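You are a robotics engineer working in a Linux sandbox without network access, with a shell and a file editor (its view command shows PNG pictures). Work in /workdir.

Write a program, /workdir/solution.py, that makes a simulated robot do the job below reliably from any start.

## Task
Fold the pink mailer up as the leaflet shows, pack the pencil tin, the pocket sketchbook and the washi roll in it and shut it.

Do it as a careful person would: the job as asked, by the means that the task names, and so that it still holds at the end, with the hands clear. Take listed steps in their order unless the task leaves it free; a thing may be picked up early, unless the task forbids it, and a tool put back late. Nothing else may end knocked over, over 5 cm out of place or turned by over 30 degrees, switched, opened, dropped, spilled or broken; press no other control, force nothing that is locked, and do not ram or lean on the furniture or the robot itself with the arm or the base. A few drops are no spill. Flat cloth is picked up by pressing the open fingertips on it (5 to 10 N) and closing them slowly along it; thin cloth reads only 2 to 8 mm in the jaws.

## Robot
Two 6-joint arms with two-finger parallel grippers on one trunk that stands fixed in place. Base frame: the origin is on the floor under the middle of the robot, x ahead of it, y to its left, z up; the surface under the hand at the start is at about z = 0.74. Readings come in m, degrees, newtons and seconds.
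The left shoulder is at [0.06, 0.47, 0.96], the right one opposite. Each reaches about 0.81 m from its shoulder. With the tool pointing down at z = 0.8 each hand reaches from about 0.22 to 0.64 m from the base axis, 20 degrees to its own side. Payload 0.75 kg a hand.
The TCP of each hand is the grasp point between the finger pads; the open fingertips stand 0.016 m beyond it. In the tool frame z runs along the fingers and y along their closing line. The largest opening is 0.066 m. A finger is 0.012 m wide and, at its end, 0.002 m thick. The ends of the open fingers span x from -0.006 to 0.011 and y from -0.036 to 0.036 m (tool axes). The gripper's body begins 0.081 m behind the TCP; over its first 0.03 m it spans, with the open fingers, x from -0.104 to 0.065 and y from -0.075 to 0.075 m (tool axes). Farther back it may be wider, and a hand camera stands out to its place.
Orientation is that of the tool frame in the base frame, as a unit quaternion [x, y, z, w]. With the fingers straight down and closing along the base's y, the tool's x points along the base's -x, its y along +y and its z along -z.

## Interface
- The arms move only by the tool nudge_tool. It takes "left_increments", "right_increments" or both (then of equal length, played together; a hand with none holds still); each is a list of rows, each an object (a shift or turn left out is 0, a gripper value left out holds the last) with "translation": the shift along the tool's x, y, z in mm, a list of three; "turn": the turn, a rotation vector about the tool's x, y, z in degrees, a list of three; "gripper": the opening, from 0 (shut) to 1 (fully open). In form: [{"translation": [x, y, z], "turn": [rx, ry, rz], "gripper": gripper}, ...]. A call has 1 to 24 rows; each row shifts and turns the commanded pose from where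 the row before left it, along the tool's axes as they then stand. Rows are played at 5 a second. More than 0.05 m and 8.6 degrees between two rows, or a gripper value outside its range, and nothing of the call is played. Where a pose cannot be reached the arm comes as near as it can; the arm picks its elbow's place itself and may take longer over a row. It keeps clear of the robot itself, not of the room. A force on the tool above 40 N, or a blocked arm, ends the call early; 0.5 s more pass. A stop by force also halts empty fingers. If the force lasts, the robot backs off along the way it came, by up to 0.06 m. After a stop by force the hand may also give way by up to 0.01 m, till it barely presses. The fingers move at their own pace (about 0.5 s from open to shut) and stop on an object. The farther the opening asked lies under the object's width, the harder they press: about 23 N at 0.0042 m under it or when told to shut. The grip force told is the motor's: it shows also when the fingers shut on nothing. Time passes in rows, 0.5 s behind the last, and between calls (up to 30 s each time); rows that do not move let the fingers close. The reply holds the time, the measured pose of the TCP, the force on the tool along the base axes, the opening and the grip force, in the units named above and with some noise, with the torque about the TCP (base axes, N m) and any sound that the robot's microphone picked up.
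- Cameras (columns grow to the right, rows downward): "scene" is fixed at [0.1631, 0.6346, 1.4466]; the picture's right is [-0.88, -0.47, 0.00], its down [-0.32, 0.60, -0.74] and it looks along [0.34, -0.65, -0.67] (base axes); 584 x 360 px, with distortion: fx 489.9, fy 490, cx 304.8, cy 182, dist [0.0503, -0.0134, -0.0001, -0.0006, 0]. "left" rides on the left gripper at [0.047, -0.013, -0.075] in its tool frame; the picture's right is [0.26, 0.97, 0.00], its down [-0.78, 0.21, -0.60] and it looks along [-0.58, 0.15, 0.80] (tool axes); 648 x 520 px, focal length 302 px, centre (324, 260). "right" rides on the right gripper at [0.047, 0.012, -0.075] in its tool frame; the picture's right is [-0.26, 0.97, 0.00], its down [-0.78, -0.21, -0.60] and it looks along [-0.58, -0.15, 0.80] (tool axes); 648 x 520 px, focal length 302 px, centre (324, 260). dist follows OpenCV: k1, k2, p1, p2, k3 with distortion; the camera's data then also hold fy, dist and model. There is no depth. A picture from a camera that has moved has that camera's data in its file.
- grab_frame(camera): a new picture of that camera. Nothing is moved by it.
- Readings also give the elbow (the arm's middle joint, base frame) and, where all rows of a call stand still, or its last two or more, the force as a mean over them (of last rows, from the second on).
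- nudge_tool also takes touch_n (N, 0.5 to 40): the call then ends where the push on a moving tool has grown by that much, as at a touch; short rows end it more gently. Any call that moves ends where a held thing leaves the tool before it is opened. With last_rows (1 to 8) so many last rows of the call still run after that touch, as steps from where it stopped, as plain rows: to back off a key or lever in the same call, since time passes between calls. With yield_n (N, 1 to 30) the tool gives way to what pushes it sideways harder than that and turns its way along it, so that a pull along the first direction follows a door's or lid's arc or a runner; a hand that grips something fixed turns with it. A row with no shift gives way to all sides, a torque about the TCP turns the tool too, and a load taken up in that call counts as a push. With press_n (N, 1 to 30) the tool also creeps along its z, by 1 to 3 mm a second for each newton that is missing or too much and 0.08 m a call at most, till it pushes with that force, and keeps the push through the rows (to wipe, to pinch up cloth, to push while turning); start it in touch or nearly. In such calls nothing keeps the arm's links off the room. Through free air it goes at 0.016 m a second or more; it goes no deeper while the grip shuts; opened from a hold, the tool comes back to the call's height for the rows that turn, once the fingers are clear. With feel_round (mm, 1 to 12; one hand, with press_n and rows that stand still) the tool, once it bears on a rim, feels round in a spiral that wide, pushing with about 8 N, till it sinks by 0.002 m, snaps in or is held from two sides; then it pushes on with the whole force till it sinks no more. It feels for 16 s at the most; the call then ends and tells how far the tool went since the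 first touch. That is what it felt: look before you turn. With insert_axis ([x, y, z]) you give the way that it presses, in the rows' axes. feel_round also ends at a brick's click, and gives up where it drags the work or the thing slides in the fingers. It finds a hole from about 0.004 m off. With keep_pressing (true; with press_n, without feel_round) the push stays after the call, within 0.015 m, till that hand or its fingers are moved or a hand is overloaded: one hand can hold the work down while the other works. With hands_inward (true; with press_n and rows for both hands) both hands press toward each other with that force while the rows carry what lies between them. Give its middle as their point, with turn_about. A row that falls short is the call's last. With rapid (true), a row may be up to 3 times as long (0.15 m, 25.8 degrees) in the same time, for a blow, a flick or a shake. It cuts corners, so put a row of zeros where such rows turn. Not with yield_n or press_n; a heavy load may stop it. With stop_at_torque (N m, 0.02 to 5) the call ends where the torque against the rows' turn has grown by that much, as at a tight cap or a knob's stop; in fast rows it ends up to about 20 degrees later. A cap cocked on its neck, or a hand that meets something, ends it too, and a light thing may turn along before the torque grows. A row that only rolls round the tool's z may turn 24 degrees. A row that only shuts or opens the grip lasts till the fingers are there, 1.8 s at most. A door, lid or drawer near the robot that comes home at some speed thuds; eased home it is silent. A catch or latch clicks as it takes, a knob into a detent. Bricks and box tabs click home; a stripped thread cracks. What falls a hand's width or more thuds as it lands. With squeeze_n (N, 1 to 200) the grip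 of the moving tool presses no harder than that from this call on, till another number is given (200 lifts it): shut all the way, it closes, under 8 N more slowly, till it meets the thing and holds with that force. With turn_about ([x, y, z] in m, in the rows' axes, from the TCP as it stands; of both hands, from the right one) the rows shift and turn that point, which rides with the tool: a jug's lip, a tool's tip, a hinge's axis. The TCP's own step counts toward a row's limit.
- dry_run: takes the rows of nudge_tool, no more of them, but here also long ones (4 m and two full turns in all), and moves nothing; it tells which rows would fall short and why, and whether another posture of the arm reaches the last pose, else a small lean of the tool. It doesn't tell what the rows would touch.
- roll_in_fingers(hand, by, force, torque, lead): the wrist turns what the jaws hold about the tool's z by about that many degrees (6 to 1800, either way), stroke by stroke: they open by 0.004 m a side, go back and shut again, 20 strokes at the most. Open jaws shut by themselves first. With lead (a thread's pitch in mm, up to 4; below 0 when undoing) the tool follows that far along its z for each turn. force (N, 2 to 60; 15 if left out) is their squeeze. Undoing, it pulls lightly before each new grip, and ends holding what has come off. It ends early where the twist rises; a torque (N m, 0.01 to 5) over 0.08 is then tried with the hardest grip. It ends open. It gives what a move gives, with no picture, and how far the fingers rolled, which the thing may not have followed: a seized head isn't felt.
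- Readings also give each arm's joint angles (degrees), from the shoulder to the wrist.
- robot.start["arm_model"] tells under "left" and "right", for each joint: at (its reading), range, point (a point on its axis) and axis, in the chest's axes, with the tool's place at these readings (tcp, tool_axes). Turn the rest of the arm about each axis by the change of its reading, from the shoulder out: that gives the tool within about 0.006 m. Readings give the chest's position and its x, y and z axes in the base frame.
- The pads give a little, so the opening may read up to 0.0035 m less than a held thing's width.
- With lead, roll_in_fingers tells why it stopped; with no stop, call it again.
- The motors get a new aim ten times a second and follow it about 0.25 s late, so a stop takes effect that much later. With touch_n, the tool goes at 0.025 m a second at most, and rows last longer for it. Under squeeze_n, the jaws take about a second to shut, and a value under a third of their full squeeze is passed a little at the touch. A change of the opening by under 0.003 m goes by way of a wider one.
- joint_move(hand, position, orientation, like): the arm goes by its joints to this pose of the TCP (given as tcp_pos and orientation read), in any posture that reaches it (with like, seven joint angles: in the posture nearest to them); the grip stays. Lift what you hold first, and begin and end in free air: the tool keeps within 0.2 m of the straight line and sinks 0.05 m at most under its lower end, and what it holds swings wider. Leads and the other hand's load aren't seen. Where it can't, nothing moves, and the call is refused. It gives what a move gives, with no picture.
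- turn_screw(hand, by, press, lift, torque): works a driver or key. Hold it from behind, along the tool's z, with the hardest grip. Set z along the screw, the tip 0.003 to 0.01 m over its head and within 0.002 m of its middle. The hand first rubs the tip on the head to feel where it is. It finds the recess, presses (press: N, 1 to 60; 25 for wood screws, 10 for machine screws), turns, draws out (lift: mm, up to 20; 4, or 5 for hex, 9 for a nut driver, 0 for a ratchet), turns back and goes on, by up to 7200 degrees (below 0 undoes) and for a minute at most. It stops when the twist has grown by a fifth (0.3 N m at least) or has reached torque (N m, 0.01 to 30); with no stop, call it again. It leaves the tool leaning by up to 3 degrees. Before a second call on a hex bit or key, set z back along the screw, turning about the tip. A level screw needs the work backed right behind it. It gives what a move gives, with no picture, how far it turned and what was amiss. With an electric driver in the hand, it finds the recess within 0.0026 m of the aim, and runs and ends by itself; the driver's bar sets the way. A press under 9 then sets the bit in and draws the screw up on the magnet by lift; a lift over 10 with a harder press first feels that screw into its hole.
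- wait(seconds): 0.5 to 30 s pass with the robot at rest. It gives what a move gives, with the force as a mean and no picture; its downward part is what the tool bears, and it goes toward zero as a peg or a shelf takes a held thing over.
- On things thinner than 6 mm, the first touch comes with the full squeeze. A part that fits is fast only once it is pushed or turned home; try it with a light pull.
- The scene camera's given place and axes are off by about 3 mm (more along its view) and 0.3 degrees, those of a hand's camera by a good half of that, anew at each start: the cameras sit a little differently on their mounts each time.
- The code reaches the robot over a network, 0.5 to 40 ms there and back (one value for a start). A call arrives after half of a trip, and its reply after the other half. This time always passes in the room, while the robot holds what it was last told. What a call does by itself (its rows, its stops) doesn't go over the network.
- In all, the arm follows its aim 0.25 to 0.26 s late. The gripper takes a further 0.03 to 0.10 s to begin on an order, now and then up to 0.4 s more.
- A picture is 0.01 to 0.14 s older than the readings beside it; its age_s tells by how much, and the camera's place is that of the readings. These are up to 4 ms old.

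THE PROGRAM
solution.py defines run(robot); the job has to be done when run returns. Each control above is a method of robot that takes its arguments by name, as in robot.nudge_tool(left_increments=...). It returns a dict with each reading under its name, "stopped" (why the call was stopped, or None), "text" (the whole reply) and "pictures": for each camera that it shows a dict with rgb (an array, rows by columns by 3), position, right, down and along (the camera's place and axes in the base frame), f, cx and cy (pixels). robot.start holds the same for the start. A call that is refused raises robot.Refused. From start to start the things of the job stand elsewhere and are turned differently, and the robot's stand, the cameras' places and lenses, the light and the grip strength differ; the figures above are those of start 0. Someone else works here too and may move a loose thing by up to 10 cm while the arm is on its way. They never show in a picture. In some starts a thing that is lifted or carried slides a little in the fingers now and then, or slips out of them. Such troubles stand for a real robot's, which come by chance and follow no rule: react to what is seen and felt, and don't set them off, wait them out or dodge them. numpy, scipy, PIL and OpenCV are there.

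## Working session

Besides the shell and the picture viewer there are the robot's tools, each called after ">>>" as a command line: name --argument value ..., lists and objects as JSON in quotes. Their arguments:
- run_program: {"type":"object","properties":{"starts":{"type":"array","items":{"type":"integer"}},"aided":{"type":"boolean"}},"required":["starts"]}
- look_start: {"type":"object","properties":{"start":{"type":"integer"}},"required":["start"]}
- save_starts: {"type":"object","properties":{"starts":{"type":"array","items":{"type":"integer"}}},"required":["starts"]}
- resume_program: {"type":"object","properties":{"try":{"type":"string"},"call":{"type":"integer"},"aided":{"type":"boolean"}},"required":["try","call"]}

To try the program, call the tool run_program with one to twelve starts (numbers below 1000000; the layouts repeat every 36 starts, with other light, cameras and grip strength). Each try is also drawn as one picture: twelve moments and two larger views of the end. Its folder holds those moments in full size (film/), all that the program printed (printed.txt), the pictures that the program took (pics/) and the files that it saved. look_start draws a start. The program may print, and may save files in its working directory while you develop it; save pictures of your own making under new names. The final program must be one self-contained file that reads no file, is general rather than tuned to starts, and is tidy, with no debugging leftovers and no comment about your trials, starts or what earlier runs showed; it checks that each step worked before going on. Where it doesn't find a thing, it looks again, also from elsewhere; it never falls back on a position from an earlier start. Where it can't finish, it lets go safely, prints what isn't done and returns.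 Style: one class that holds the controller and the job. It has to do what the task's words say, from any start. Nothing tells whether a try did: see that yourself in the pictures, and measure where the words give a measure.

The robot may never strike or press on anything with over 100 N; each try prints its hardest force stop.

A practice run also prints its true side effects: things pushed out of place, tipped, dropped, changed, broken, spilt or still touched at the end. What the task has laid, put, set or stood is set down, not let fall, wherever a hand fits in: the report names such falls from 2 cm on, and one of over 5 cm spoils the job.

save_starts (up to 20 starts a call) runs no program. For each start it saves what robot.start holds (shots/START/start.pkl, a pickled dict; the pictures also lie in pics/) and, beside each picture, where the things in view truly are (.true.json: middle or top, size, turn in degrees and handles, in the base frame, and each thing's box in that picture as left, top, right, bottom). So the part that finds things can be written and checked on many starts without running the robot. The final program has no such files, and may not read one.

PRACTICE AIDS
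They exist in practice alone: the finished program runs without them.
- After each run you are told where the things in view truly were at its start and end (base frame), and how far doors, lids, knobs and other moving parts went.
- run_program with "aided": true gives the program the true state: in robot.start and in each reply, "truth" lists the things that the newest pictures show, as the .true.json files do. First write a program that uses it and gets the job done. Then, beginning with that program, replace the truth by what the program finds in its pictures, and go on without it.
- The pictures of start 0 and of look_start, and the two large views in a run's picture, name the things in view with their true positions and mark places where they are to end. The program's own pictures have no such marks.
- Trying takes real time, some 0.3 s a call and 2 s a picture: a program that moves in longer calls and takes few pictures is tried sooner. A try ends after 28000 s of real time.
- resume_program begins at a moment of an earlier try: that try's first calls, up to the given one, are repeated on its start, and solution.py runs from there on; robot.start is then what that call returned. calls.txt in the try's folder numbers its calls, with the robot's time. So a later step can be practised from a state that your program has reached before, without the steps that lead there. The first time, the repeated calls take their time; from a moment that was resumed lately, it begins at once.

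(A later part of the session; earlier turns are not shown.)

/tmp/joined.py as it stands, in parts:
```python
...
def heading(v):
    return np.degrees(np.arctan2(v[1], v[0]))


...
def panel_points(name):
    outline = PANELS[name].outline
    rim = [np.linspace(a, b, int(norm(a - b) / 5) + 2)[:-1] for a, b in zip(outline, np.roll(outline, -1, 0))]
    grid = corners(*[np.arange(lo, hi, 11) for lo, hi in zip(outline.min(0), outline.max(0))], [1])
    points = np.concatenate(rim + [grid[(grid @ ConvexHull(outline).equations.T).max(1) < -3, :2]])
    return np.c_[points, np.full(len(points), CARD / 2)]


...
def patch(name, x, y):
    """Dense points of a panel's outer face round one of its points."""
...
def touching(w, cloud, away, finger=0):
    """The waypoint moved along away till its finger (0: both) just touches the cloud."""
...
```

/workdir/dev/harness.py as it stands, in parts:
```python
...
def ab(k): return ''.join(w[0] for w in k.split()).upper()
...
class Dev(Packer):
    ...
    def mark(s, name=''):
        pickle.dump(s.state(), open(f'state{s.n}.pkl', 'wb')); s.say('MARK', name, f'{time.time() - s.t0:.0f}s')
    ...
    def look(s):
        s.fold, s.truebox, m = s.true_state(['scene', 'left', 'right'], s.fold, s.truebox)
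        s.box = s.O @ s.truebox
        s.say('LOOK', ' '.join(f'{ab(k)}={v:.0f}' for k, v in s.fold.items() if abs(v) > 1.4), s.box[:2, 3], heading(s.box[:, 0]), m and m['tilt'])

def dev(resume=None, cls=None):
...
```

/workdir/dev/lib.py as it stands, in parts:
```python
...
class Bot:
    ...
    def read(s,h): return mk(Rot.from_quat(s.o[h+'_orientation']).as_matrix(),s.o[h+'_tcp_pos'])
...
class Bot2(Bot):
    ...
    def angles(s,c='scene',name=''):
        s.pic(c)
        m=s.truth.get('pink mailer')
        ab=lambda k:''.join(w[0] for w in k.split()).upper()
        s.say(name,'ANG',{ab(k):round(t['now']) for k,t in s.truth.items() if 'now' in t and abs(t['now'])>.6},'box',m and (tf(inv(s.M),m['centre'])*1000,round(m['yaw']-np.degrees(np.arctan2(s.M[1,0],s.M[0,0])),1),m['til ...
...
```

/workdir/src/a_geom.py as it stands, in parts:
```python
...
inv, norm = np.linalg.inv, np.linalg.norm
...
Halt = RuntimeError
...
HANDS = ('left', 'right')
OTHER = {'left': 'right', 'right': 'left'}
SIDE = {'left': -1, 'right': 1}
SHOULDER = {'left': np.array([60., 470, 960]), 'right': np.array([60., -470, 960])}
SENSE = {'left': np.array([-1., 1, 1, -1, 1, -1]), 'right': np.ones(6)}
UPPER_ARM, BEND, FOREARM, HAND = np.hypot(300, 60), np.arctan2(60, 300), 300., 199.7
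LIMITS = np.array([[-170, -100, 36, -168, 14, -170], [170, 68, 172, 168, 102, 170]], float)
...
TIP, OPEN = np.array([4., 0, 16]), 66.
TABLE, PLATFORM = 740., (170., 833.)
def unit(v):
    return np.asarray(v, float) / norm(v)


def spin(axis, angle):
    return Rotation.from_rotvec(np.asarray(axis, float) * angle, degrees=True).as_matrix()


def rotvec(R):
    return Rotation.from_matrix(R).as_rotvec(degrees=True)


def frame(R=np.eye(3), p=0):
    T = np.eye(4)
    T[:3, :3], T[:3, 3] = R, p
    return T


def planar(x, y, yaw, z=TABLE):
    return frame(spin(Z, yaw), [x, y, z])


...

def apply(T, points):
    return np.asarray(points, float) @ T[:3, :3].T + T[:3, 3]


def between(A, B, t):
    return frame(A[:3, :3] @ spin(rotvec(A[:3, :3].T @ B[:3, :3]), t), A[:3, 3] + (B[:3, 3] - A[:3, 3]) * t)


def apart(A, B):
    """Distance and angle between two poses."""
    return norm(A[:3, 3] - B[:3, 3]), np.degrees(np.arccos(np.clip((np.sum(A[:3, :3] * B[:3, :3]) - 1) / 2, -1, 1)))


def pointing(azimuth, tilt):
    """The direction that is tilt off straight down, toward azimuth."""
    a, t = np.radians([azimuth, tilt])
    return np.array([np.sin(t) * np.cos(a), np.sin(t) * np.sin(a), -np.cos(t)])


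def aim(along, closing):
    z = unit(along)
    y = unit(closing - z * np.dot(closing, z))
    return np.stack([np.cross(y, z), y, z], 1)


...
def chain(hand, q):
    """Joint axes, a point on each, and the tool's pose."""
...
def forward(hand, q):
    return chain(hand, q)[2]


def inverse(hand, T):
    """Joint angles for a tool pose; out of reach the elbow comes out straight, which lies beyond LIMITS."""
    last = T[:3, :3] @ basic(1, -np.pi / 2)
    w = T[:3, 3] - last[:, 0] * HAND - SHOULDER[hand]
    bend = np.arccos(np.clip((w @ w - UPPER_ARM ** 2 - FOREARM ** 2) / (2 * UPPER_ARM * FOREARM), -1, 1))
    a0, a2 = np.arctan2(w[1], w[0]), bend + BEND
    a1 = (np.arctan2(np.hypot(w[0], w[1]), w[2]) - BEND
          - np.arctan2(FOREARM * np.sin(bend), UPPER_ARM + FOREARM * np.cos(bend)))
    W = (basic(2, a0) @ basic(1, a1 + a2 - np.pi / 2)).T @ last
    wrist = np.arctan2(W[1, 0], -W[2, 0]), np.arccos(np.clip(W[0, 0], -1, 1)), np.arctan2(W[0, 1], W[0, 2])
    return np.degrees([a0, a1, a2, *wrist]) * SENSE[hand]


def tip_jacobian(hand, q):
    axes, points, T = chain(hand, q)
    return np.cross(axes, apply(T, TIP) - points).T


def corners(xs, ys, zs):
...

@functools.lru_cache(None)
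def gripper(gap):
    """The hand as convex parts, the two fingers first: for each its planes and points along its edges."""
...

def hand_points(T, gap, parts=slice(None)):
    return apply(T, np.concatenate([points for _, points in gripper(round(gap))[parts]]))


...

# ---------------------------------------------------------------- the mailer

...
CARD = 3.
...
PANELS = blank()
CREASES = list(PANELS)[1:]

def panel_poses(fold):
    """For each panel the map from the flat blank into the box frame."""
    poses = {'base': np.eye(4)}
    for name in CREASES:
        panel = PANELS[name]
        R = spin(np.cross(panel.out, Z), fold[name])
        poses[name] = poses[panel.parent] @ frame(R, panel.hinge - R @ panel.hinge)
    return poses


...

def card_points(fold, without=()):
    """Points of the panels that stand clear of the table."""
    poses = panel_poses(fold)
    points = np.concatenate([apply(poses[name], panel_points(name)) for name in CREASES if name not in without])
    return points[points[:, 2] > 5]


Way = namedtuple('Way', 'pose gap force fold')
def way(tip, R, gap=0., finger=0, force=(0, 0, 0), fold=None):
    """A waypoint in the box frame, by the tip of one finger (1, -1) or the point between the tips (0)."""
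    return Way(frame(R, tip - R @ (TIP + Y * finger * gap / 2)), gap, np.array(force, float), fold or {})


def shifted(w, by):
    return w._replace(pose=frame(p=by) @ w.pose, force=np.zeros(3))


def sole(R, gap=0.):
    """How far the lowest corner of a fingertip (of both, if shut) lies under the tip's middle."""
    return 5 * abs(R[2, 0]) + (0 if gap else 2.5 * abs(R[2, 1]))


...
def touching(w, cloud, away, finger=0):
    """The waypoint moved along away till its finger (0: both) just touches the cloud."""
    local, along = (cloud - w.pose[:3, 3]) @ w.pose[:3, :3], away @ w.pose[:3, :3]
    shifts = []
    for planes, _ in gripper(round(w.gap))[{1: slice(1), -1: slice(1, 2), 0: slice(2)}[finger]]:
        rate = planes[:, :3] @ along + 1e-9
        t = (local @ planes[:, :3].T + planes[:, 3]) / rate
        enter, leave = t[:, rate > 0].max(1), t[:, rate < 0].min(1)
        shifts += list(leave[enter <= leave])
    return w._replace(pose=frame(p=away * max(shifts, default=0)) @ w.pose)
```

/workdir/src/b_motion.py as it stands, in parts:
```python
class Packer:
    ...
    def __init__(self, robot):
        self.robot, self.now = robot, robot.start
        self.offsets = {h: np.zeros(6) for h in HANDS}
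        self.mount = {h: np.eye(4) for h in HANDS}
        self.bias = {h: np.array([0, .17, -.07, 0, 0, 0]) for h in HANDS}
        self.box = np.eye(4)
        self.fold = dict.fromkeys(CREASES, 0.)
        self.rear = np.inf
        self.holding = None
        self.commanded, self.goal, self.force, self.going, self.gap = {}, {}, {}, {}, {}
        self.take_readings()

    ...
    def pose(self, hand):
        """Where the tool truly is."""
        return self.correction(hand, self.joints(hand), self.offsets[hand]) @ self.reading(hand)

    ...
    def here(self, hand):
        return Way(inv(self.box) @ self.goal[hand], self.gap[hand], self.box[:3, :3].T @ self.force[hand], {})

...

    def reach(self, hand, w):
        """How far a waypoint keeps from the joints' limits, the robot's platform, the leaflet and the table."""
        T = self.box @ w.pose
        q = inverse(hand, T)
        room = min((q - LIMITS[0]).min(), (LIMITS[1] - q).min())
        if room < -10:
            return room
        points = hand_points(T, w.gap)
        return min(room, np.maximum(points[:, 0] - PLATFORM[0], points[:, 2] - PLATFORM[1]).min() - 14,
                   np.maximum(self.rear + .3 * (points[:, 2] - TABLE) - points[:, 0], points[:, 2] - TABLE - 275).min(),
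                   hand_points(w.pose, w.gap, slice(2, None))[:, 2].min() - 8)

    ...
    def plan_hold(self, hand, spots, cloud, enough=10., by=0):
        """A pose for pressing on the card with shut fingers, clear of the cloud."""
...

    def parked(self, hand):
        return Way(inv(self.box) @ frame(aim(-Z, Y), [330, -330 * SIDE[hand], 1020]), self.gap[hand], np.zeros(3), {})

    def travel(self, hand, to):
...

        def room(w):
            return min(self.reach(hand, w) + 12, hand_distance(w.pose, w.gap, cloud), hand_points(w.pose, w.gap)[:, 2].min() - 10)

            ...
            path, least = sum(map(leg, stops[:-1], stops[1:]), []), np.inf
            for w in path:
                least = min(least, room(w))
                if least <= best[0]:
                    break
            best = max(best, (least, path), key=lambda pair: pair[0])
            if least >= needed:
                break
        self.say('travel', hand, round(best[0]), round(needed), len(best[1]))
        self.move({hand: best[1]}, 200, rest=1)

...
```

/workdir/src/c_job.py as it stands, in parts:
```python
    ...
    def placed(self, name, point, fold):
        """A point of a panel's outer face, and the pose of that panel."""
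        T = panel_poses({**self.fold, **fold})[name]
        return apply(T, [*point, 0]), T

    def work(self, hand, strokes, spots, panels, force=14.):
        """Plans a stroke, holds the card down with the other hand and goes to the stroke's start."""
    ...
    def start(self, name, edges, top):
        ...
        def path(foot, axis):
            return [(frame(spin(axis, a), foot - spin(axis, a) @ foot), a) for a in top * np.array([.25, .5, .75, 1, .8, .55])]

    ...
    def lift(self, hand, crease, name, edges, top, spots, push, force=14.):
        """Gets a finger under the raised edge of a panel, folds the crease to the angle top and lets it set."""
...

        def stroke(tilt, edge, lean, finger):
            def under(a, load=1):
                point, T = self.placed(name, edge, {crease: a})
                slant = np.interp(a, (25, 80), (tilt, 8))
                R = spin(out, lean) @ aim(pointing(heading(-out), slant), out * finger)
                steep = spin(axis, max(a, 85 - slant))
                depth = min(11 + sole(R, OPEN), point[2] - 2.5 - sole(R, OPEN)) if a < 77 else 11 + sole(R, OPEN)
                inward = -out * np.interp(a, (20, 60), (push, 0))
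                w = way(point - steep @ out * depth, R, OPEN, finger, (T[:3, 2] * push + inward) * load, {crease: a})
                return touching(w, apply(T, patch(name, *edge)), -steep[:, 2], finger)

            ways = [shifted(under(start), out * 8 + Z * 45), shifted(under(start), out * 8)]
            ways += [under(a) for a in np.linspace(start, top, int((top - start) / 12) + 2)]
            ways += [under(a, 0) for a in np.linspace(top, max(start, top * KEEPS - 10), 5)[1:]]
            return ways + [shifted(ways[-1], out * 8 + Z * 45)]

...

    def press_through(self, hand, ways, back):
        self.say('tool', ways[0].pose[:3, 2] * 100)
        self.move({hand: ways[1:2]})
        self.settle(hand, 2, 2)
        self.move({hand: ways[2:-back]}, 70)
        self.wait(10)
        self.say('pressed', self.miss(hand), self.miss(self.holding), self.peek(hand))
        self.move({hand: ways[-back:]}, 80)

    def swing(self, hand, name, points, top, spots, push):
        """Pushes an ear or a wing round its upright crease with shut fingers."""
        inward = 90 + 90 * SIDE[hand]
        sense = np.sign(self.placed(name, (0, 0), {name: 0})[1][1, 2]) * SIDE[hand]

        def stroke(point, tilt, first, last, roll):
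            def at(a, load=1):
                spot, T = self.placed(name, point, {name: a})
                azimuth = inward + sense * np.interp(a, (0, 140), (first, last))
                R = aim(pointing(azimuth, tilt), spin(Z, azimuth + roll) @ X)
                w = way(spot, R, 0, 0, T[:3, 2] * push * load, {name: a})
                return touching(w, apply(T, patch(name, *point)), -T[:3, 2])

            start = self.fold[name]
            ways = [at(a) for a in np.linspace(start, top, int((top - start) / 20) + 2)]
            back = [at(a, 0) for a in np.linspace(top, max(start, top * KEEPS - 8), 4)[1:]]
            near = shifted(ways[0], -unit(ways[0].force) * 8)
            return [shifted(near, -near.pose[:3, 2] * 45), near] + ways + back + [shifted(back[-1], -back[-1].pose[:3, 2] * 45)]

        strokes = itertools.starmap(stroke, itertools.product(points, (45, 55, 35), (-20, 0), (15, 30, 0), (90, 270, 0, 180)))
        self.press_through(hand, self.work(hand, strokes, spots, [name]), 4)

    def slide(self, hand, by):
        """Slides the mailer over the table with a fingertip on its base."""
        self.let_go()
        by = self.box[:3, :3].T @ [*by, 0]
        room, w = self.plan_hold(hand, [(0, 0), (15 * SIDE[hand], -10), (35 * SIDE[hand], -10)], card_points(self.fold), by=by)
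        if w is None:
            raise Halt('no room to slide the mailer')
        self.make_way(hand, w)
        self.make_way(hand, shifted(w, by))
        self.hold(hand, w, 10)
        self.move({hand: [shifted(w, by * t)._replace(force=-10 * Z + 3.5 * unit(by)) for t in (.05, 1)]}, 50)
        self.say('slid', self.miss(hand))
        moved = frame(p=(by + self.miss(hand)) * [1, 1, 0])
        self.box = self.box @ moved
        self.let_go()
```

View /workdir/view/a.png

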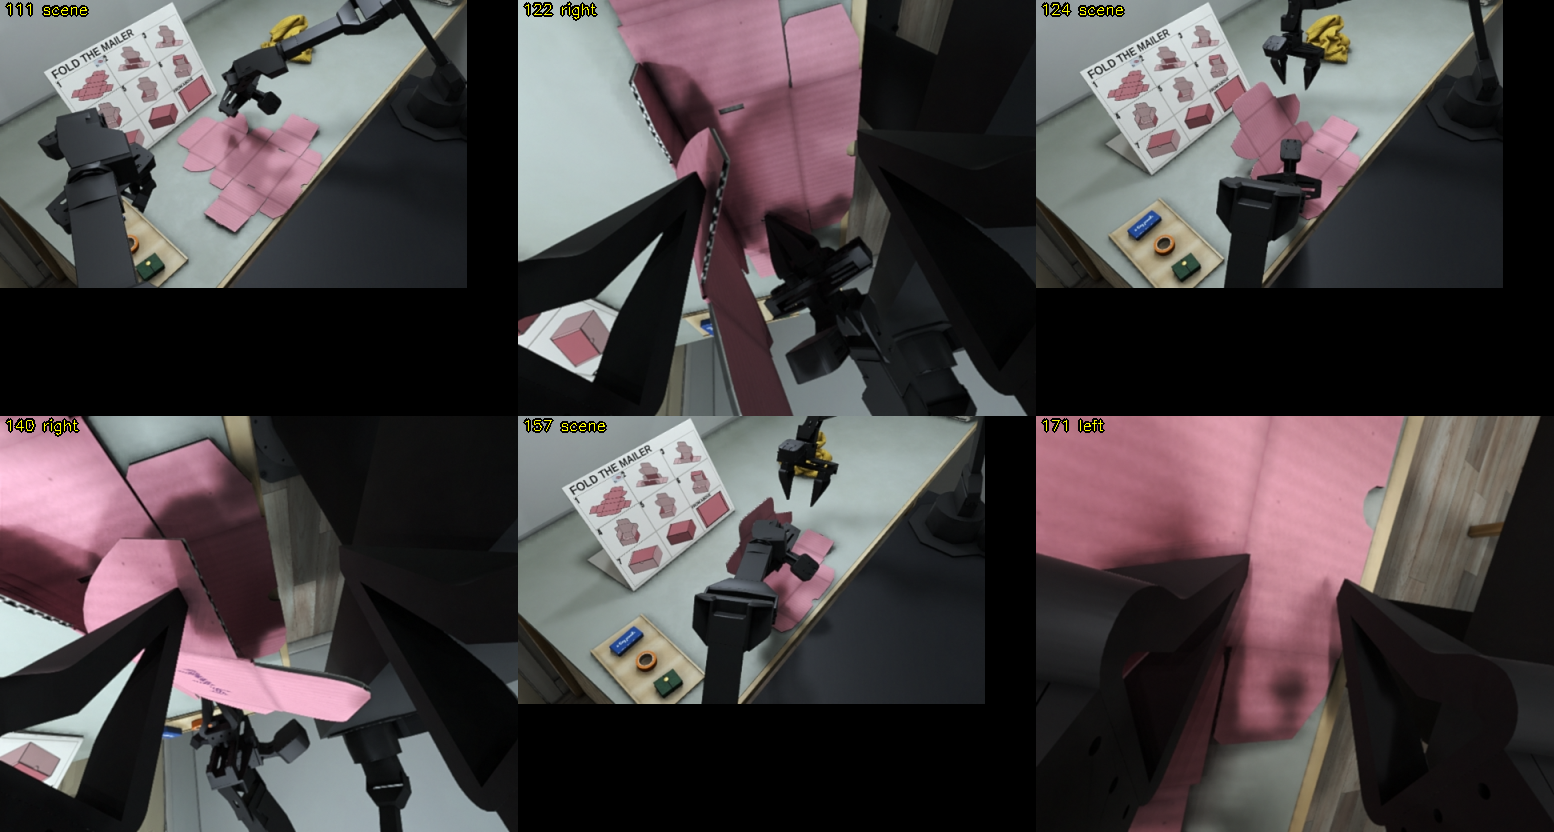

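```bash
cd /workdir; python - <<'E'
import re
g=open('src/a_geom.py').read()
def sub(s,a,b,new):
    i=s.index(a); j=s.index(b,i+1) if b else len(s)
    return s[:i]+new+s[j:]
g=sub(g,'def spin(','def rotvec(','''def spin(axis, angle):
    return cv2.Rodrigues(np.asarray(axis, float) * np.radians(angle))[0]


''')
g=sub(g,'def apply(','def between(','''def apply(T, points):
    """Points moved by a pose, or by each of a stack of poses."""
    return np.asarray(points, float) @ T[..., :3, :3].swapaxes(-1, -2) + (T[:3, 3] if T.ndim == 2 else T[:, None, :3, 3])


''')
g=sub(g,'def inverse(','def tip_jacobian(','''def inverse(hand, T):
    """Joint angles for a tool pose or a stack of them; out of reach the elbow comes out straight, beyond LIMITS."""
    x, y, z, p = T[..., :3, :].T
    w = (p.T - z.T * HAND - SHOULDER[hand]).T
    bend = np.arccos(np.clip(((w * w).sum(0) - UPPER_ARM ** 2 - FOREARM ** 2) / (2 * UPPER_ARM * FOREARM), -1, 1))
    a0, a2 = np.arctan2(w[1], w[0]), bend + BEND
    a1 = (np.arctan2(np.hypot(w[0], w[1]), w[2]) - BEND
          - np.arctan2(FOREARM * np.sin(bend), UPPER_ARM + FOREARM * np.cos(bend)))

    def along_forearm(v, pitch=a1 + a2):
        return (v[0] * np.cos(a0) + v[1] * np.sin(a0)) * np.sin(pitch) + v[2] * np.cos(pitch)

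    wrist = (np.arctan2(z[1] * np.cos(a0) - z[0] * np.sin(a0), along_forearm(z, a1 + a2 + np.pi / 2)),
             np.arccos(np.clip(along_forearm(z), -1, 1)), np.arctan2(along_forearm(y), -along_forearm(x)))
    return np.degrees([a0, a1, a2, *wrist]).T * SENSE[hand]


''')
g=sub(g,'def hand_points(','# ---------------------------------------------------------------- the mailer','''FINGERS, BODY = slice(2), slice(2, None)


def hand_points(T, gap, parts=slice(None)):
    return apply(T, np.concatenate([points for _, points in gripper(round(gap))[parts]]))


def hand_distance(T, gap, cloud, parts=slice(None)):
    """For a pose or each of a stack, how far the points of a cloud stay from the hand; below 0 inside it."""
    if T.ndim == 2:
        return hand_distance(T[None], gap, cloud, parts)[0]
    if len(T) > 64:
        return np.concatenate([hand_distance(T[i:i + 64], gap, cloud, parts) for i in range(0, len(T), 64)])
    back, least = inv(T), np.full(len(T), 40.)
    for planes, points in gripper(round(gap))[parts]:
        span = apply(T, points[::3]).reshape(-1, 3)
        near = cloud[((cloud > span.min(0) - 55) & (cloud < span.max(0) + 55)).all(1)]
        heights = (planes @ back).astype(np.float32) @ np.c_[near, np.ones(len(near))].T.astype(np.float32)
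        least = np.minimum(least, heights.max(1).min(1, initial=40))
    return least


def thinned(cloud, cell):
    return cloud[np.unique((cloud / cell).round() @ [1e6, 1e3, 1], return_index=True)[1]]


''')
g=sub(g,'def panel_poses(','@functools.lru_cache(None)\ndef panel_points','''def by_fold(function):
    """Remembers what a function gave for the latest crease angles."""
    cached = functools.lru_cache(400)(lambda angles, *more: function(dict(zip(CREASES, angles)), *more))
    return lambda fold, *more: cached(tuple(fold[name] for name in CREASES), *more)


@by_fold
def panel_poses(fold):
    """For each panel the map from the flat blank into the box frame."""
    poses = {'base': np.eye(4)}
    for name in CREASES:
        panel = PANELS[name]
        R = spin((panel.out[1], -panel.out[0], 0), fold[name])
        poses[name] = poses[panel.parent] @ frame(R, panel.hinge - R @ panel.hinge)
    return poses


''')
g=g.replace("def card_points(fold, without=()):","@by_fold\ndef card_points(fold, without=()):")
g=g.replace("{1: slice(1), -1: slice(1, 2), 0: slice(2)}","{1: slice(1), -1: slice(1, 2), 0: FINGERS}")
open('src/a_geom.py','w').write(g)

s=open('src/b_motion.py').read()
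s=s.replace("        self.rear = np.inf\n","        self.rear, self.things = np.inf, np.zeros((0, 3))\n")
s=sub(s,'    def reach(','    def parked(','''    def reach(self, hand, poses, gap):
        """How far each of a stack of poses keeps from the joints' limits, the robot's platform, the leaflet and the table."""
        q = inverse(hand, self.box @ poses)
        room = np.minimum(q - LIMITS[0], LIMITS[1] - q).min(1)
        able = room > -25
        x, _, z = apply(self.box @ poses[able], thinned(hand_points(np.eye(4), gap), 12)).T
        room[able] = np.min([room[able], np.maximum(x - PLATFORM[0], z - PLATFORM[1]).min(0) - 14,
                             np.maximum(self.rear + .3 * (z - TABLE) - x, z - TABLE - 275).min(0),
                             hand_points(poses[able], gap, BODY)[..., 2].min(1) - 8], 0)
        return room

    def arm_points(self, hand, w):
        """Points of the hand and of its forearm, with a margin."""
        elbow, wrist = apply(inv(self.box), chain(hand, inverse(hand, self.box @ w.pose))[1][2:4])
        forearm = np.linspace(wrist, elbow, 12)[:, None] + np.r_[np.eye(3), -np.eye(3)] * 38
        return np.r_[hand_points(w.pose, w.gap), forearm.reshape(-1, 3)]

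    def obstacles(self):
        return np.r_[card_points(self.fold), apply(inv(self.box), self.things)]

    def clearance(self, hand, ways, touched=(), floor=-np.inf):
        """The least room along a stroke; the fingers may meet the panels that they work on."""
        ways = [w for w, last in zip(ways, [None] + ways) if not last or apart(w.pose, last.pose)[0] > 2]
        poses, gap = np.array([w.pose for w in ways]), max(w.gap for w in ways)
        room = self.reach(hand, poses, gap).min()
        if room <= floor or np.abs(np.diff(inverse(hand, self.box @ poses), axis=0)).max(initial=0) > 100:
            return -np.inf
        room = min(room, hand_distance(self.box @ poses, gap, self.things).min())
        for w in ways[::-1]:
            if room > floor:
                fold = {**self.fold, **w.fold}
                room = min(room, hand_distance(w.pose, w.gap, card_points(fold), BODY) - 5,
                           hand_distance(w.pose, w.gap, card_points(fold, tuple(touched)), FINGERS) + 2)
        return room

    def ranked(self, hand, strokes, touched=(), enough=10.):
        """Strokes with their room, the roomiest first; among those with enough, the earlier one."""
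        rated, floor = [], -8.
        for stroke in strokes:
            room = min(enough, self.clearance(hand, stroke, touched, floor))
            if room > floor:
                rated.append((room, stroke))
                floor = max(floor, room - 6)
        return sorted(rated, key=lambda pair: -pair[0])

    def holds(self, hand, spots, by=0):
        """Poses for pressing on the card with shut fingers, the liked ones first, and the room that each has by itself."""
        turns = [aim(pointing(90 + 90 * SIDE[hand] + turn, tilt), spin(Z, roll) @ X) for tilt, turn, roll in itertools.product(
            (24, 32, 16, 40, 8, 48), (0, 15, -15, 30, -30, 50, -50, 75, -75), range(0, 360, 30))]
        poses = np.array([way(np.array([*spot, CARD + sole(R)]), R).pose for spot in spots for R in turns])
        room = np.full(len(poses), 10.)
        for moved in poses, poses @ frame(p=-70 * Z), frame(p=by) @ poses:
            room[room > -8] = np.minimum(room[room > -8], self.reach(hand, moved[room > -8], 0))
        return poses[room > -8], room[room > -8]

    def best_hold(self, poses, room, cloud, enough=10.):
        """The first of these poses with enough room from the cloud, else the roomiest."""
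        room = np.minimum(room, enough)
        for cell in 40, 16:
            room[room > -8] = np.minimum(room[room > -8], hand_distance(poses[room > -8], 0, thinned(cloud, cell)))
        best, fine = (-8., None), thinned(cloud, 5)
        for i in np.argsort(-room, kind='stable'):
            if room[i] <= best[0]:
                break
            free = min(room[i], hand_distance(poses[i], 0, fine))
            if free > best[0]:
                best = free, Way(poses[i], 0., np.zeros(3), {})
        return best

    def plan(self, hand, strokes, spots, touched=()):
        """The best pair of a stroke for one hand and a hold for the other."""
        best, holds = (-8., None, None), self.holds(OTHER[hand], spots)
        for room, stroke in self.ranked(hand, strokes, touched)[:8]:
            if room <= best[0] + 1:
                break
            swept = thinned(np.concatenate([self.arm_points(hand, w) for w in stroke]), 12)
            margin = swept[:, None] + np.r_[np.eye(3), -np.eye(3)] * 8
            cloud = np.concatenate([margin.reshape(-1, 3), self.obstacles()] + [card_points({**self.fold, **w.fold}) for w in stroke])
            free, hold = self.best_hold(*holds, cloud, room)
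            if free > best[0]:
                best = free, stroke, hold
        if best[1] is None:
            raise Halt('no room for the hands')
        self.say('plan', hand, round(best[0], 1), 'hold', apply(best[2].pose, TIP), best[2].pose[:3, 2] * 100)
        return best[1:]

''')
s=sub(s,'        def room(w):','        self.say(\'travel\'','''        def room(path):
            poses, gap = np.array([w.pose for w in path]), max(w.gap for w in path)
            return min(self.reach(hand, poses, gap).min() + 12, hand_distance(poses, gap, cloud).min(), hand_points(poses, gap)[..., 2].min() - 10)

        start = self.here(hand)
        cloud = np.r_[self.obstacles(), self.arm_points(OTHER[hand], self.here(OTHER[hand]))]
        outward = unit(self.box[:3, :3].T @ (SHOULDER[hand] - self.box[:3, 3]) * [1, 1, 0])
        lifts = [[]] + [[Z * up + outward * out] for up, out in ((60, 10), (120, 40), (60, 90), (170, 90))]
        needed = min(14, room([start, to]) - 1)
        best = -np.inf, None
        for via, a, b in sorted(itertools.product(([], [self.parked(hand)]), lifts, lifts),
                                key=lambda r: 250 * len(r[0]) + sum(map(norm, r[1] + r[2]))):
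            stops = [start] + [shifted(start, s) for s in a] + via + [shifted(to, s) for s in b] + [to]
            path = sum(map(leg, stops[:-1], stops[1:]), [])
            best = max(best, (room(path), path), key=lambda pair: pair[0])
            if best[0] >= needed:
                break
''')
open('src/b_motion.py','w').write(s)

s=open('src/c_job.py').read()
s=s.replace("self.plan_hold(hand, [(0, 0), (15 * SIDE[hand], -10), (35 * SIDE[hand], -10)], card_points(self.fold), by=by)","self.best_hold(*self.holds(hand, [(0, 0), (35 * SIDE[hand], -10)], by), self.obstacles())")
s=s.replace("top * np.array([.25, .5, .75, 1, .8, .55])","[1.5, 3, *top * np.array([.25, .5, .75, 1, .8, .55])]")
open('src/c_job.py','w').write(s)
E
cat > dev/fake.py <<'E'
import sys; sys.path.insert(0,'/workdir/dev')
from harness import *
class FakeRobot:
    def __init__(s,n=29):
        s.start=pickle.load(open(f'/workdir/shots/{n}/start.pkl','rb')); s.o={k:v for k,v in s.start.items() if k not in('pictures','truth','text')}; s.o['stopped']=None; s.calls=0; s.rows=0
        s.T={h:frame(Rotation.from_quat(s.o[h+'_orientation']).as_matrix(),np.array(s.o[h+'_tcp_pos'])*1000) for h in HANDS}
    def nudge_tool(s,**a):
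        s.calls+=1
        for h in HANDS:
            for r in a.get(h+'_increments',[]):
                s.rows+=1
                assert norm(r.get('translation',[0,0,0]))<=50 and norm(r.get('turn',[0,0,0]))<=8.6
                s.T[h]=s.T[h]@frame(spin(r.get('turn',[0,0,0]),1),r.get('translation',[0,0,0]))
                if 'gripper' in r: s.o[h+'_finger_gap']=max(r['gripper']*.066,.06*('squeeze_n' in a))
            q=inverse(h,s.T[h]); s.o[h+'_joint angles']=np.insert(q,2,0); s.o[h+'_tcp_pos']=s.T[h][:3,3]/1000; s.o[h+'_orientation']=Rotation.from_matrix(s.T[h][:3,:3]).as_quat()
        return dict(s.o)
    def wait(s,seconds): return dict(s.o)
class Off(Packer):
    quiet=('closed','carried','pressed','slid','travel','tool')
    def __init__(s,box,**fold):
        super().__init__(FakeRobot()); s.box=box; s.t=time.time()
        s.bias={h:np.zeros(6) for h in HANDS}
        s.set(**fold)
    def set(s,**fold):
        for k in CREASES:
            if ab(k) in fold: s.fold[k]=float(fold[ab(k)])
    def say(s,*a):
        if a[0]=='travel' and a[2]<5 or a[0] not in s.quiet: print(*[round(float(x),1) if isinstance(x,float) else x for x in a],f'({time.time()-s.t:.1f}s)'); s.t=time.time()
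    def peek(s,*a): return ''
    def miss(s,h): return np.zeros(3)
E
cat > dev/t21.py <<'E'
from fake import *
for h in HANDS:
    Q=np.random.uniform(LIMITS[0],LIMITS[1],(50,6)); Q[:,1]=np.random.uniform(0,50,50); Q[:,2]=np.random.uniform(40,110,50)
    print(np.abs(inverse(h,np.array([forward(h,q) for q in Q]))-Q).max(), np.abs(inverse(h,forward(h,Q[0]))-Q[0]).max())
s=Off(planar(340,-115,-90))
s.start('right inner wall',[(214,28),(214,-28)],40);s.start('left inner wall',[(-214,28),(-214,-28)],40);s.start('right lid wing',[(125.8,174)],40)
s.set(RIW=15,LIW=15,RLW=17)
s.lift('right','back wall','right lid wing',[(108,194.7)],108,[(-20,0),(-40,0),(-60,0),(-60,-25)],1.5); s.set(BW=50)
s.slide('left',(55,0))
s.start('front wall',[(40,-114.3),(-40,-114.3)],40); s.set(FW=15)
s.lift('right','back wall','right lid wing',[(103,196.5)],163,[(-138,-10),(-138,5)],1.,20); s.set(BW=88,L=4)
s.lift('right','front wall','front wall',[(62,-114.3)],150,[(-38,28),(-55,20),(-65,25)],2.5,20); s.set(FW=88)
E
cd dev; python t21.py
```

```text
1.1368683772161603e-13 4.263256414560601e-14
1.7053025658242404e-13 1.4210854715202004e-14
nip right 10.0 [ -3.8  -0.  -99.9] (0.1s)
nip left 9.3 [  3.8  50.  -86.5] (0.1s)
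nip right 10.0 [ -3.8  34.2 -93.9] (0.1s)
plan right 4.6 hold [-60.  -25.    4.5] [ 10.5  39.3 -91.4] (1.5s)
nip right 10.0 [  0.    3.8 -99.9] (0.5s)
plan right 10.0 hold [-138.   -10.     6.2] [ 64.3   0.  -76.6] (0.6s)Traceback (most recent call last):
  File "/workdir/dev/t21.py", line 12, in <module>
    s.lift('right','front wall','front wall',[(62,-114.3)],150,[(-38,28),(-55,20),(-65,25)],2.5,20); s.set(FW=88)
    ~~~~~~^^^^^^^^^^^^^^^^^^^^^^^^^^^^^^^^^^^^^^^^^^^^^^^^^^^^^^^^^^^^^^^^^^^^^^^^^^^^^^^^^^^^^^^^^
  File "/tmp/joined.py", line 634, in lift
    self.press_through(hand, self.work(hand, strokes, spots, [name], force), 5)
                             ~~~~~~~~~^^^^^^^^^^^^^^^^^^^^^^^^^^^^^^^^^^^^^
  File "/tmp/joined.py", line 549, in work
    stroke, hold = self.plan(hand, strokes, spots, panels)
                   ~~~~~~~~~^^^^^^^^^^^^^^^^^^^^^^^^^^^^^^
  File "/tmp/joined.py", line 485, in plan
    raise Halt('no room for the hands')
RuntimeError: no room for the hands
```

```bash
cd /workdir; python - <<'E'
def sub(s,a,b,new):
    i=s.index(a); j=s.index(b,i+1) if b else len(s)
    return s[:i]+new+s[j:]
s=open('src/c_job.py').read()
s=sub(s,'        def stroke(tilt, edge, lean, finger):\n            def under','    def press_through','''        def stroke(first, last, edge, lean, finger):
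            def under(a, load=1):
                point, T = self.placed(name, edge, {crease: a})
                slant, gap = np.interp(a, (25, 110), (first, last)), np.interp(a, (55, 95), (OPEN, 30))
                R = spin(out, lean) @ aim(pointing(heading(-out), slant), out * finger)
                steep = spin(axis, max(a, 85 - slant))
                depth = min(11 + sole(R, OPEN), point[2] - 2.5 - sole(R, OPEN)) if a < 77 else 11 + sole(R, OPEN)
                inward = -out * np.interp(a, (20, 60), (push, 0))
                w = way(point - steep @ out * depth, R, gap, finger, (T[:3, 2] * push + inward) * load, {crease: a})
                return touching(w, apply(T, patch(name, *edge)), -steep[:, 2], finger)

            ways = [shifted(under(start), out * 8 + Z * 45), shifted(under(start), out * 8)]
            ways += [under(a) for a in np.linspace(start, top, int((top - start) / 12) + 2)]
            ways += [under(a, 0) for a in np.linspace(top, max(start, top * KEEPS - 10), 5)[1:]]
            return ways + [shifted(ways[-1], out * 8 + Z * 45)]

        strokes = itertools.starmap(stroke, itertools.product((22, 8), (8, 20, 32), edges, (0, 12, -12, 24, -24), (1, -1)))
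        self.press_through(hand, self.work(hand, strokes, spots, [name], force), 5)

''')
open('src/c_job.py','w').write(s)
E
cat >> dev/t21.py <<'E'
s.slide('left',(-45,0))
for side,end in itertools.product(HANDS[::-1],('back','front')):
    sx=SIDE[side]; sy=1 if end=='back' else -1
    s.swing(side,f'{side} {end} ear',[(115*sx,75*sy),(115*sx,88*sy)],145,[(-25*sx,0),(-45*sx,0)],2.2); s.fold[f'{side} {end} ear']=87.
E
cd dev; python t21.py 2>&1 | tail -12
```

```text
nip right 10.0 [ -3.8  34.2 -93.9] (0.1s)
plan right 4.6 hold [-60.  -25.    4.5] [ 10.5  39.3 -91.4] (2.1s)
nip right 10.0 [  0.    3.8 -99.9] (0.5s)
plan right 10.0 hold [-138.   -10.     6.2] [ 64.3   0.  -76.6] (1.0s)
plan right 0.6 hold [-65.   25.    4.9] [ 74.3   0.  -66.9] (1.0s)
travel left 1 0 29 (0.0s)
plan right -1.4 hold [-25.    0.    4.5] [ 39.3  10.5 -91.4] (1.2s)
plan right 1.7 hold [-25.    0.    4.5] [ 39.3  10.5 -91.4] (0.9s)
plan left -3.7 hold [25.   0.   4.5] [-39.3  10.5 -91.4] (1.1s)
travel right 4 3 26 (0.0s)
plan left -0.2 hold [25.  0.  4.] [-26.6   7.1 -96.1] (0.9s)
travel right 0 -1 5 (0.0s)
```

```bash
cd /workdir; cat >> dev/fake.py <<'E'
    def explain(s,hand,ways,touched):
        out=[]
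        for w in ways:
            fold={**s.fold,**w.fold}; P=panel_poses(fold); q=inverse(hand,s.box@w.pose)
            t=[(s.reach(hand,w.pose[None],w.gap)[0],'reach%s'%np.minimum(q-LIMITS[0],LIMITS[1]-q).argmin())]
            for n in CREASES:
                c=apply(P[n],panel_points(n)); c=c[c[:,2]>5]
                t.append((hand_distance(w.pose,w.gap,c,BODY)-5,'B'+ab(n)))
                if n not in touched: t.append((hand_distance(w.pose,w.gap,c,FINGERS)+2,'F'+ab(n)))
            out.append('%.0f:%s'%min(t))
        print('   ',' '.join(out),ways[1].pose[:3,2].round(2)*100,ways[-2].pose[:3,2].round(2)*100,ways[1].pose[:3,0].round(1))
    def plan(s,hand,strokes,spots,touched=()):
        strokes=list(strokes)
        try: r=super().plan(hand,strokes,spots,touched)
        except Halt:
            s.explain(hand,max(strokes,key=lambda k:s.clearance(hand,k,touched)),touched); raise
        s.explain(hand,r[0],touched); return r
E
cd dev; python t21.py 2>&1 | tail -20
```

```text
nip left 9.3 [  3.8  50.  -86.5] (0.2s)
nip right 10.0 [ -3.8  34.2 -93.9] (0.1s)
plan right 4.6 hold [-60.  -25.    4.5] [ 10.5  39.3 -91.4] (1.9s)
    23:reach1 19:reach1 20:reach1 23:reach1 27:reach1 27:FL 25:FTF 24:FTF 21:BTF 21:BTF 20:BTF 21:BTF 23:BTF 21:BTF 20:BTF 21:BTF 24:FTF 29:reach4 [-21. -14. -97.] [-21. -14. -97.] [ 1.   0.  -0.2]
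nip right 10.0 [  0.    3.8 -99.9] (0.6s)
plan right 10.0 hold [-138.   -10.     6.2] [ 64.3   0.  -76.6] (1.0s)
    12:reach4 18:reach4 19:reach4 24:reach4 20:BTF 20:BTF 21:BTF 25:FL 25:FL 25:FL 25:FL 26:FL 18:FRFE 25:FL 25:FL 25:FL 20:BTF 27:FL [-39. -31. -87.] [-40. -20. -89.] [-0.9  0.   0.4]
plan right 0.6 hold [-65.   25.    4.9] [ 74.3   0.  -66.9] (1.4s)
    21:reach4 13:reach4 11:FRFE 11:FRFE 11:FRFE 11:FRFE 11:FRFE 11:FRFE 11:FRFE 12:FRFE 12:FRFE 13:FRFE 13:FRFE 14:FRFE 11:BRLW 14:FRFE 13:FRFE 12:FRFE 11:FRFE 25:reach4 [  0.  37. -93.] [  0.  48. -88.] [1. 0. 0.]
travel left 1 0 29 (0.1s)
plan right -1.4 hold [-25.    0.    4.5] [ 39.3  10.5 -91.4] (2.0s)
    35:BBW 16:BRIW 16:BRIW 15:BRIW 10:BRIW 3:BRIW 4:BRIW 2:BRLW -0:BRLW 0:BRLW -1:BRLW 1:BRLW -1:BRLW 4:BRIW 31:reach2 [-82.   0. -57.] [-78.  24. -57.] [-0. -1. -0.]
plan right 1.7 hold [-25.    0.    4.5] [ 39.3  10.5 -91.4] (1.5s)
    24:reach2 16:BRIW 16:BRIW 18:BRIW 15:BRIW 9:BRIW 5:BRIW 7:BRIW 9:BRIW 8:BRLW 2:BRLW 10:BRLW 8:BRIW 6:BRIW 35:BBW [-82.   0. -57.] [-82.   0. -57.] [-0. -1. -0.]
plan left -3.7 hold [25.   0.   4.5] [-39.3  10.5 -91.4] (1.6s)
    17:reach1 12:reach1 14:reach1 17:reach1 13:BLLW 7:BLIW 1:BLLW -0:BLLW 1:BLLW -0:BLLW -4:BLLW 1:BLLW 1:BLLW -2:BLLW 24:reach4 [ 77. -28. -57.] [ 82.  -0. -57.] [-0.3 -0.9 -0. ]
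travel right 4 3 26 (0.2s)
plan left -0.2 hold [25.  0.  4.] [-26.6   7.1 -96.1] (1.3s)
    23:reach4 16:BLIW 16:BLIW 18:BLIW 15:BLIW 9:BLIW 5:BLIW 8:BLIW 9:BLIW 6:BLLW -0:BLLW 8:BLLW 8:BLIW 6:BLIW 22:reach4 [ 82.   0. -57.] [ 82.   0. -57.] [-0. -1. -0.]
travel right 0 -1 5 (0.1s)
```

```bash
cd /workdir; sed -i 's/itertools.product(points, (45, 55, 35), (-20, 0), (15, 30, 0), (90, 270, 0, 180))/itertools.product(points, (45, 52), (0, -18), (15, 30, 0, 42, -12), (90, 270))/; s/ways = self.work(hand, strokes, spots, \[name\])/XX/; s/self.work(hand, strokes, spots, \[name\]), 4)/self.work(hand, strokes, spots, [name], 20), 4)/' src/c_job.py
sed -i 's/\[(115\*sx,75\*sy),(115\*sx,88\*sy)\],145,\[(-25\*sx,0),(-45\*sx,0)\]/[(113*sx,78*sy),(113*sx,90*sy)],134,[(-25*sx,0),(-45*sx,0)]/' dev/t21.py; cd dev; python t21.py 2>&1 | tail -10; cd ..
cat > solution.py <<'E'
import sys; sys.path.insert(0,'/workdir/dev')
from harness import *
@dev(('039_start29',126))
def run(s):
    s.slide('left',np.array([400,-90])-s.box[:2,3]); s.look()
    s.start('front wall',[(40,-114.3),(-40,-114.3)],40); s.look(); s.mark()
    s.lift('right','back wall','right lid wing',[(103,196.5)],164,[(-138,-10),(-138,5)],1.,20); s.look(); s.mark()
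    s.lift('right','front wall','front wall',[(62,-114.3)],150,[(-38,28),(-55,20),(-65,25)],3,20); s.look(); s.mark()
    assert s.fold['front wall']>70
    s.slide('left',np.array([350,-80])-s.box[:2,3]); s.look()
    for side,end in itertools.product(HANDS[::-1],('back','front')):
        sx=SIDE[side]; sy=1 if end=='back' else -1
        s.swing(side,f'{side} {end} ear',[(113*sx,78*sy),(113*sx,90*sy)],134,[(-25*sx,0),(-45*sx,0)],2.3); s.look(); s.mark()
E
```

```text
travel left 1 0 29 (0.1s)
plan right -0.9 hold [-25.    0.    4.5] [ 39.3  10.5 -91.4] (1.5s)
    35:BBW 10:reach1 10:reach1 10:BRLW 8:BRLW 5:BRLW 2:BRLW 2:BRLW -1:BRIW 2:reach3 -0:BRIW 1:BRLW 3:BRLW 29:reach2 [-79.   0. -62.] [-73.  29. -62.] [-0.6  0.   0.8]
plan right 0.7 hold [-25.    0.    4.5] [ 39.3  10.5 -91.4] (1.0s)
    20:reach2 10:reach2 10:reach2 11:reach2 11:reach2 11:reach2 12:reach4 11:BRLW 6:BRLW 1:BRIW 6:BRLW 12:reach4 12:reach4 30:reach2 [-79.   0. -62.] [-78.   9. -62.] [-0.6  0.   0.8]
plan left -1.7 hold [25.   0.   4.5] [-39.3  10.5 -91.4] (0.8s)
    19:reach1 14:reach1 15:reach1 10:BLIW 7:BLIW 9:BLIW 10:BLIW 7:reach4 2:reach4 -2:reach4 3:reach4 8:reach4 10:BLIW 16:reach4 [ 75. -24. -62.] [ 78.   9. -62.] [-0.6  0.2 -0.8]
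travel right 4 3 20 (0.1s)
plan left 3.6 hold [25.   0.   4.3] [-23.9  13.8 -96.1] (0.8s)
    18:reach4 15:BLIW 15:BLIW 16:BLIW 15:reach4 14:reach4 12:reach4 10:BLLW 4:BLLW 6:reach4 4:BLLW 10:BLLW 13:reach4 14:reach4 [ 79.   0. -62.] [ 78.   9. -62.] [-0.6  0.  -0.8]
```

>>> resume_program --try "039_start29" --call 126 --aided true

```text
start 29: the program ran to its end; ended at 465 s after 137 calls; force stops 0; side effects: parcel is still touched; picture: runs/040_start29/film.png
truly, at the start (base frame, m): pink mailer middle [0.366, -0.065, 0.741], turned -102.0 degrees; pencil tin middle [0.52, 0.273, 0.754], turned -90.0 degrees; pink mailer inside top [0.37, -0.066, 0.743], turned -102.0 degrees; pocket sketchbook middle [0.367, 0.285, 0.754], turned -11.0 degrees; washi roll middle [0.445, 0.279, 0.754], turned -95.0 degrees; pink mailer front wall middle [0.286, -0.048, 0.741], turned to 0.0 degrees (shut 90.0, open 0.0); pink mailer back wall middle [0.448, -0.083, 0.741], turned to -0.0 degrees (shut 90.0, open 0.0); pink mailer right outer wall middle [0.342, -0.178, 0.741], turned to -0.0 degrees (shut 90.0, open 0.0); pink mailer right front ear middle [0.265, -0.148, 0.741], turned to -0.0 degrees (shut 90.0, open 0.0); order board middle [0.445, 0.279, 0.745], turned -95.0 degrees; pink mailer left front ear middle [0.308, 0.052, 0.741], turned to -0.0 degrees (shut 90.0, open 0.0); pink mailer left outer wall middle [0.39, 0.047, 0.741], turned to -0.0 degrees (shut 90.0, open 0.0); pink mailer right back ear middle [0.425, -0.182, 0.741], turned to 0.0 degrees (shut 90.0, open 0.0); pink mailer right wall top middle [0.335, -0.212, 0.741], turned to -0.0 degrees (shut 90.0, open 0.0); pink mailer left back ear middle [0.468, 0.018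, 0.741], turned to 0.0 degrees (shut 90.0, open 0.0); pink mailer left wall top middle [0.398, 0.081, 0.741], turned to -0.0 degrees (shut 90.0, open 0.0)
truly, at the end (base frame, m): pink mailer middle [0.382, -0.088, 0.741], turned -86.0 degrees; pencil tin middle [0.52, 0.273, 0.754], turned -90.0 degrees; pink mailer inside top [0.386, -0.087, 0.743], turned -86.0 degrees; pink mailer front wall middle [0.326, -0.091, 0.772], turned to 80.5 degrees (shut 90.0, open 0.0); pink mailer left front ear middle [0.32, 0.011, 0.771], turned to 1.9 degrees (shut 90.0, open 0.0); pink mailer back wall middle [0.448, -0.083, 0.77], turned to 62.8 degrees (shut 90.0, open 0.0); pink mailer right outer wall middle [0.39, -0.202, 0.742], turned to 0.6 degrees (shut 90.0, open 0.0); pink mailer right front ear middle [0.333, -0.194, 0.771], turned to 2.5 degrees (shut 90.0, open 0.0); pink mailer right back ear middle [0.441, -0.182, 0.775], turned to 37.9 degrees (shut 90.0, open 0.0); pink mailer left wall top middle [0.373, 0.062, 0.742], turned to 1.1 degrees (shut 90.0, open 0.0); pink mailer left outer wall middle [0.375, 0.027, 0.741], turned to 0.0 degrees (shut 90.0, open 0.0); pink mailer left inner wall middle [0.37, 0.095, 0.748], turned to 11.2 degrees (shut 90.0, open 0.0); pink mailer right wall top middle [0.392, -0.237, 0.742], turned to 1.2 degrees (shut 90.0, open 0.0); pink mailer left back ear middle [0.428, 0.013, 0.775], turned to 38.6 degrees (shut 90.0, open 0.0); pink mailer lid middle [0.486, -0.081, 0.841], turned to -1.3 degrees (shut 90.0, open 0.0); pink mailer right lid wing middle [0.484, -0.175, 0.845], turned to 22.0 degrees (shut 90.0, open 0.0)
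truly, parts that move: pink mailer front wall turns from 90 (shut) to 0 (open) degrees: 0 at the start, 0 to 136.2 on the way, 80.5 at the end; pink mailer back wall turns from 90 (shut) to 0 (open) degrees: -0 at the start, -0.1 to 95.5 on the way, 62.8 at the end; pink mailer right outer wall turns from 90 (shut) to 0 (open) degrees: -0 at the start, -1.6 to 0.6 on the way, 0.6 at the end; pink mailer right front ear turns from 90 (shut) to 0 (open) degrees: -0 at the start, -3.2 to 14.1 on the way, 2.5 at the end; pink mailer left front ear turns from 90 (shut) to 0 (open) degrees: -0 at the start, -3.2 to 13.2 on the way, 1.9 at the end; pink mailer left outer wall turns from 90 (shut) to 0 (open) degrees: -0 at the start, -0.2 to 1 on the way, 0 at the end; pink mailer right back ear turns from 90 (shut) to 0 (open) degrees: 0 at the start, -1.1 to 67.3 on the way, 37.9 at the end; pink mailer right wall top turns from 90 (shut) to 0 (open) degrees: -0 at the start, -0.7 to 1.6 on the way, 1.2 at the end
```

```bash
cd /workdir; ./o | grep -v -e travel -e force
```

```text
133 slid [ 0.3 -5.3 -1.2]
138 LOOK BW=47 LIW=10 RLW=18 RIW=14 [390. -94.6] -88.6 0
138 nip right 10.0 [ 0. 3.8 -99.9]
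146 closed 61.2 [ 0.6 -0.3 -0.1]
148 carried 60.1 [-0.2 -0.3 0.2] FW=22 | -0 -0 -0.3 t0
153 LOOK FW=15 BW=47 LIW=10 RLW=18 RIW=14 [390.1 -94.2] -89.1 0
153 MARK 29s
153 plan right 10.0 hold [-138. -10. 6.6] [ 64.3 0. -76.6]
161 tool [-38.6 -31.5 -86.7]
167 pressed [-0.5 -0.6 -0.5] [-3.5 -0.6 -1.8] LWT=1 RLW=56 | 0 -0 -0.2 t0
171 LOOK FW=14 BW=47 L=6 LIW=11 RLW=30 RIW=14 [390. -94.4] -88.8 0
171 MARK 62s
173 plan right 7.9 hold [-65. 25. 7.1] [ 71.8 -19.2 -66.9]
178 tool [ 0. 13.9 -99. ]
183 pressed [-2.4 -0.7 -0.6] [-3.8 6.8 -1.8] FW=136 BW=56 LFE=-3 RFE=-3 | 7 11 8.4 t0
187 LOOK FW=80 BW=56 L=5 LIW=11 RLW=30 RIW=14 [ 400.7 -100.8] -80.4 0
187 MARK 93s
194 slid [-6.2 -3.1 -0.5]
199 LOOK FW=80 BW=55 L=5 LIW=11 RLW=30 RIW=14 [358.3 -81.2] -80.6 0
199 plan right 10.0 hold [-25. 0. 4.] [ 40.7 0. -91.4]
204 tool [-74.9 -24.4 -61.6]
210 pressed [26.4 15.9 3.7] [-3.8 -1. -1.4] BW=71 RBE=67 RLW=36 | -1 0 0.4 t0
214 LOOK FW=80 BW=65 L=5 LIW=11 RBE=38 RLW=26 RIW=14 [358.3 -79.9] -80.2 0
214 MARK 132s
216 plan right 10.0 hold [-25. 0. 4.] [ 40.7 0. -91.4]
220 tool [-70.7 0. -70.7]
224 pressed [-2.1 -8.2 -1. ] [-5.8 5.1 -1. ] FW=105 L=-1 RFE=12 RWT=2 | -4 9 5.0 t0
228 LOOK FW=81 BW=64 LIW=11 RFE=3 RBE=38 RLW=26 RIW=14 [366.6 -75.1] -74.7 0
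228 MARK 152s
230 plan left 1.4 hold [25. 0. 4.9] [-40.7 0. -91.4]
239 tool [ 74.9 -24.4 -61.6]
244 pressed [-15.7 26.6 -6.2] [ 7. 3.5 -0.2] BW=79 LBE=64 LLW=6 | 5 6 -5.6 t0
248 LOOK FW=80 BW=65 L=-2 LBE=39 LIW=11 RFE=2 RBE=38 RLW=22 RIW=14 [373.5 -77.7] -80.0 0
248 MARK 186s
250 plan left 2.7 hold [25. 0. 4.9] [-40.7 0. -91.4]
254 tool [ 70.7 0. -70.7]
259 pressed [ 6.1 -14.4 1. ] [8.3 5.6 0. ] FW=101 BW=63 LFE=12 | 6 9 -6.0 t0
263 LOOK FW=80 BW=63 LFE=2 LBE=39 LIW=11 RFE=2 RBE=38 RLW=22 RIW=14 [383.7 -82.4] -86.0 0
263 MARK 207s
263 MARK end 207s
```

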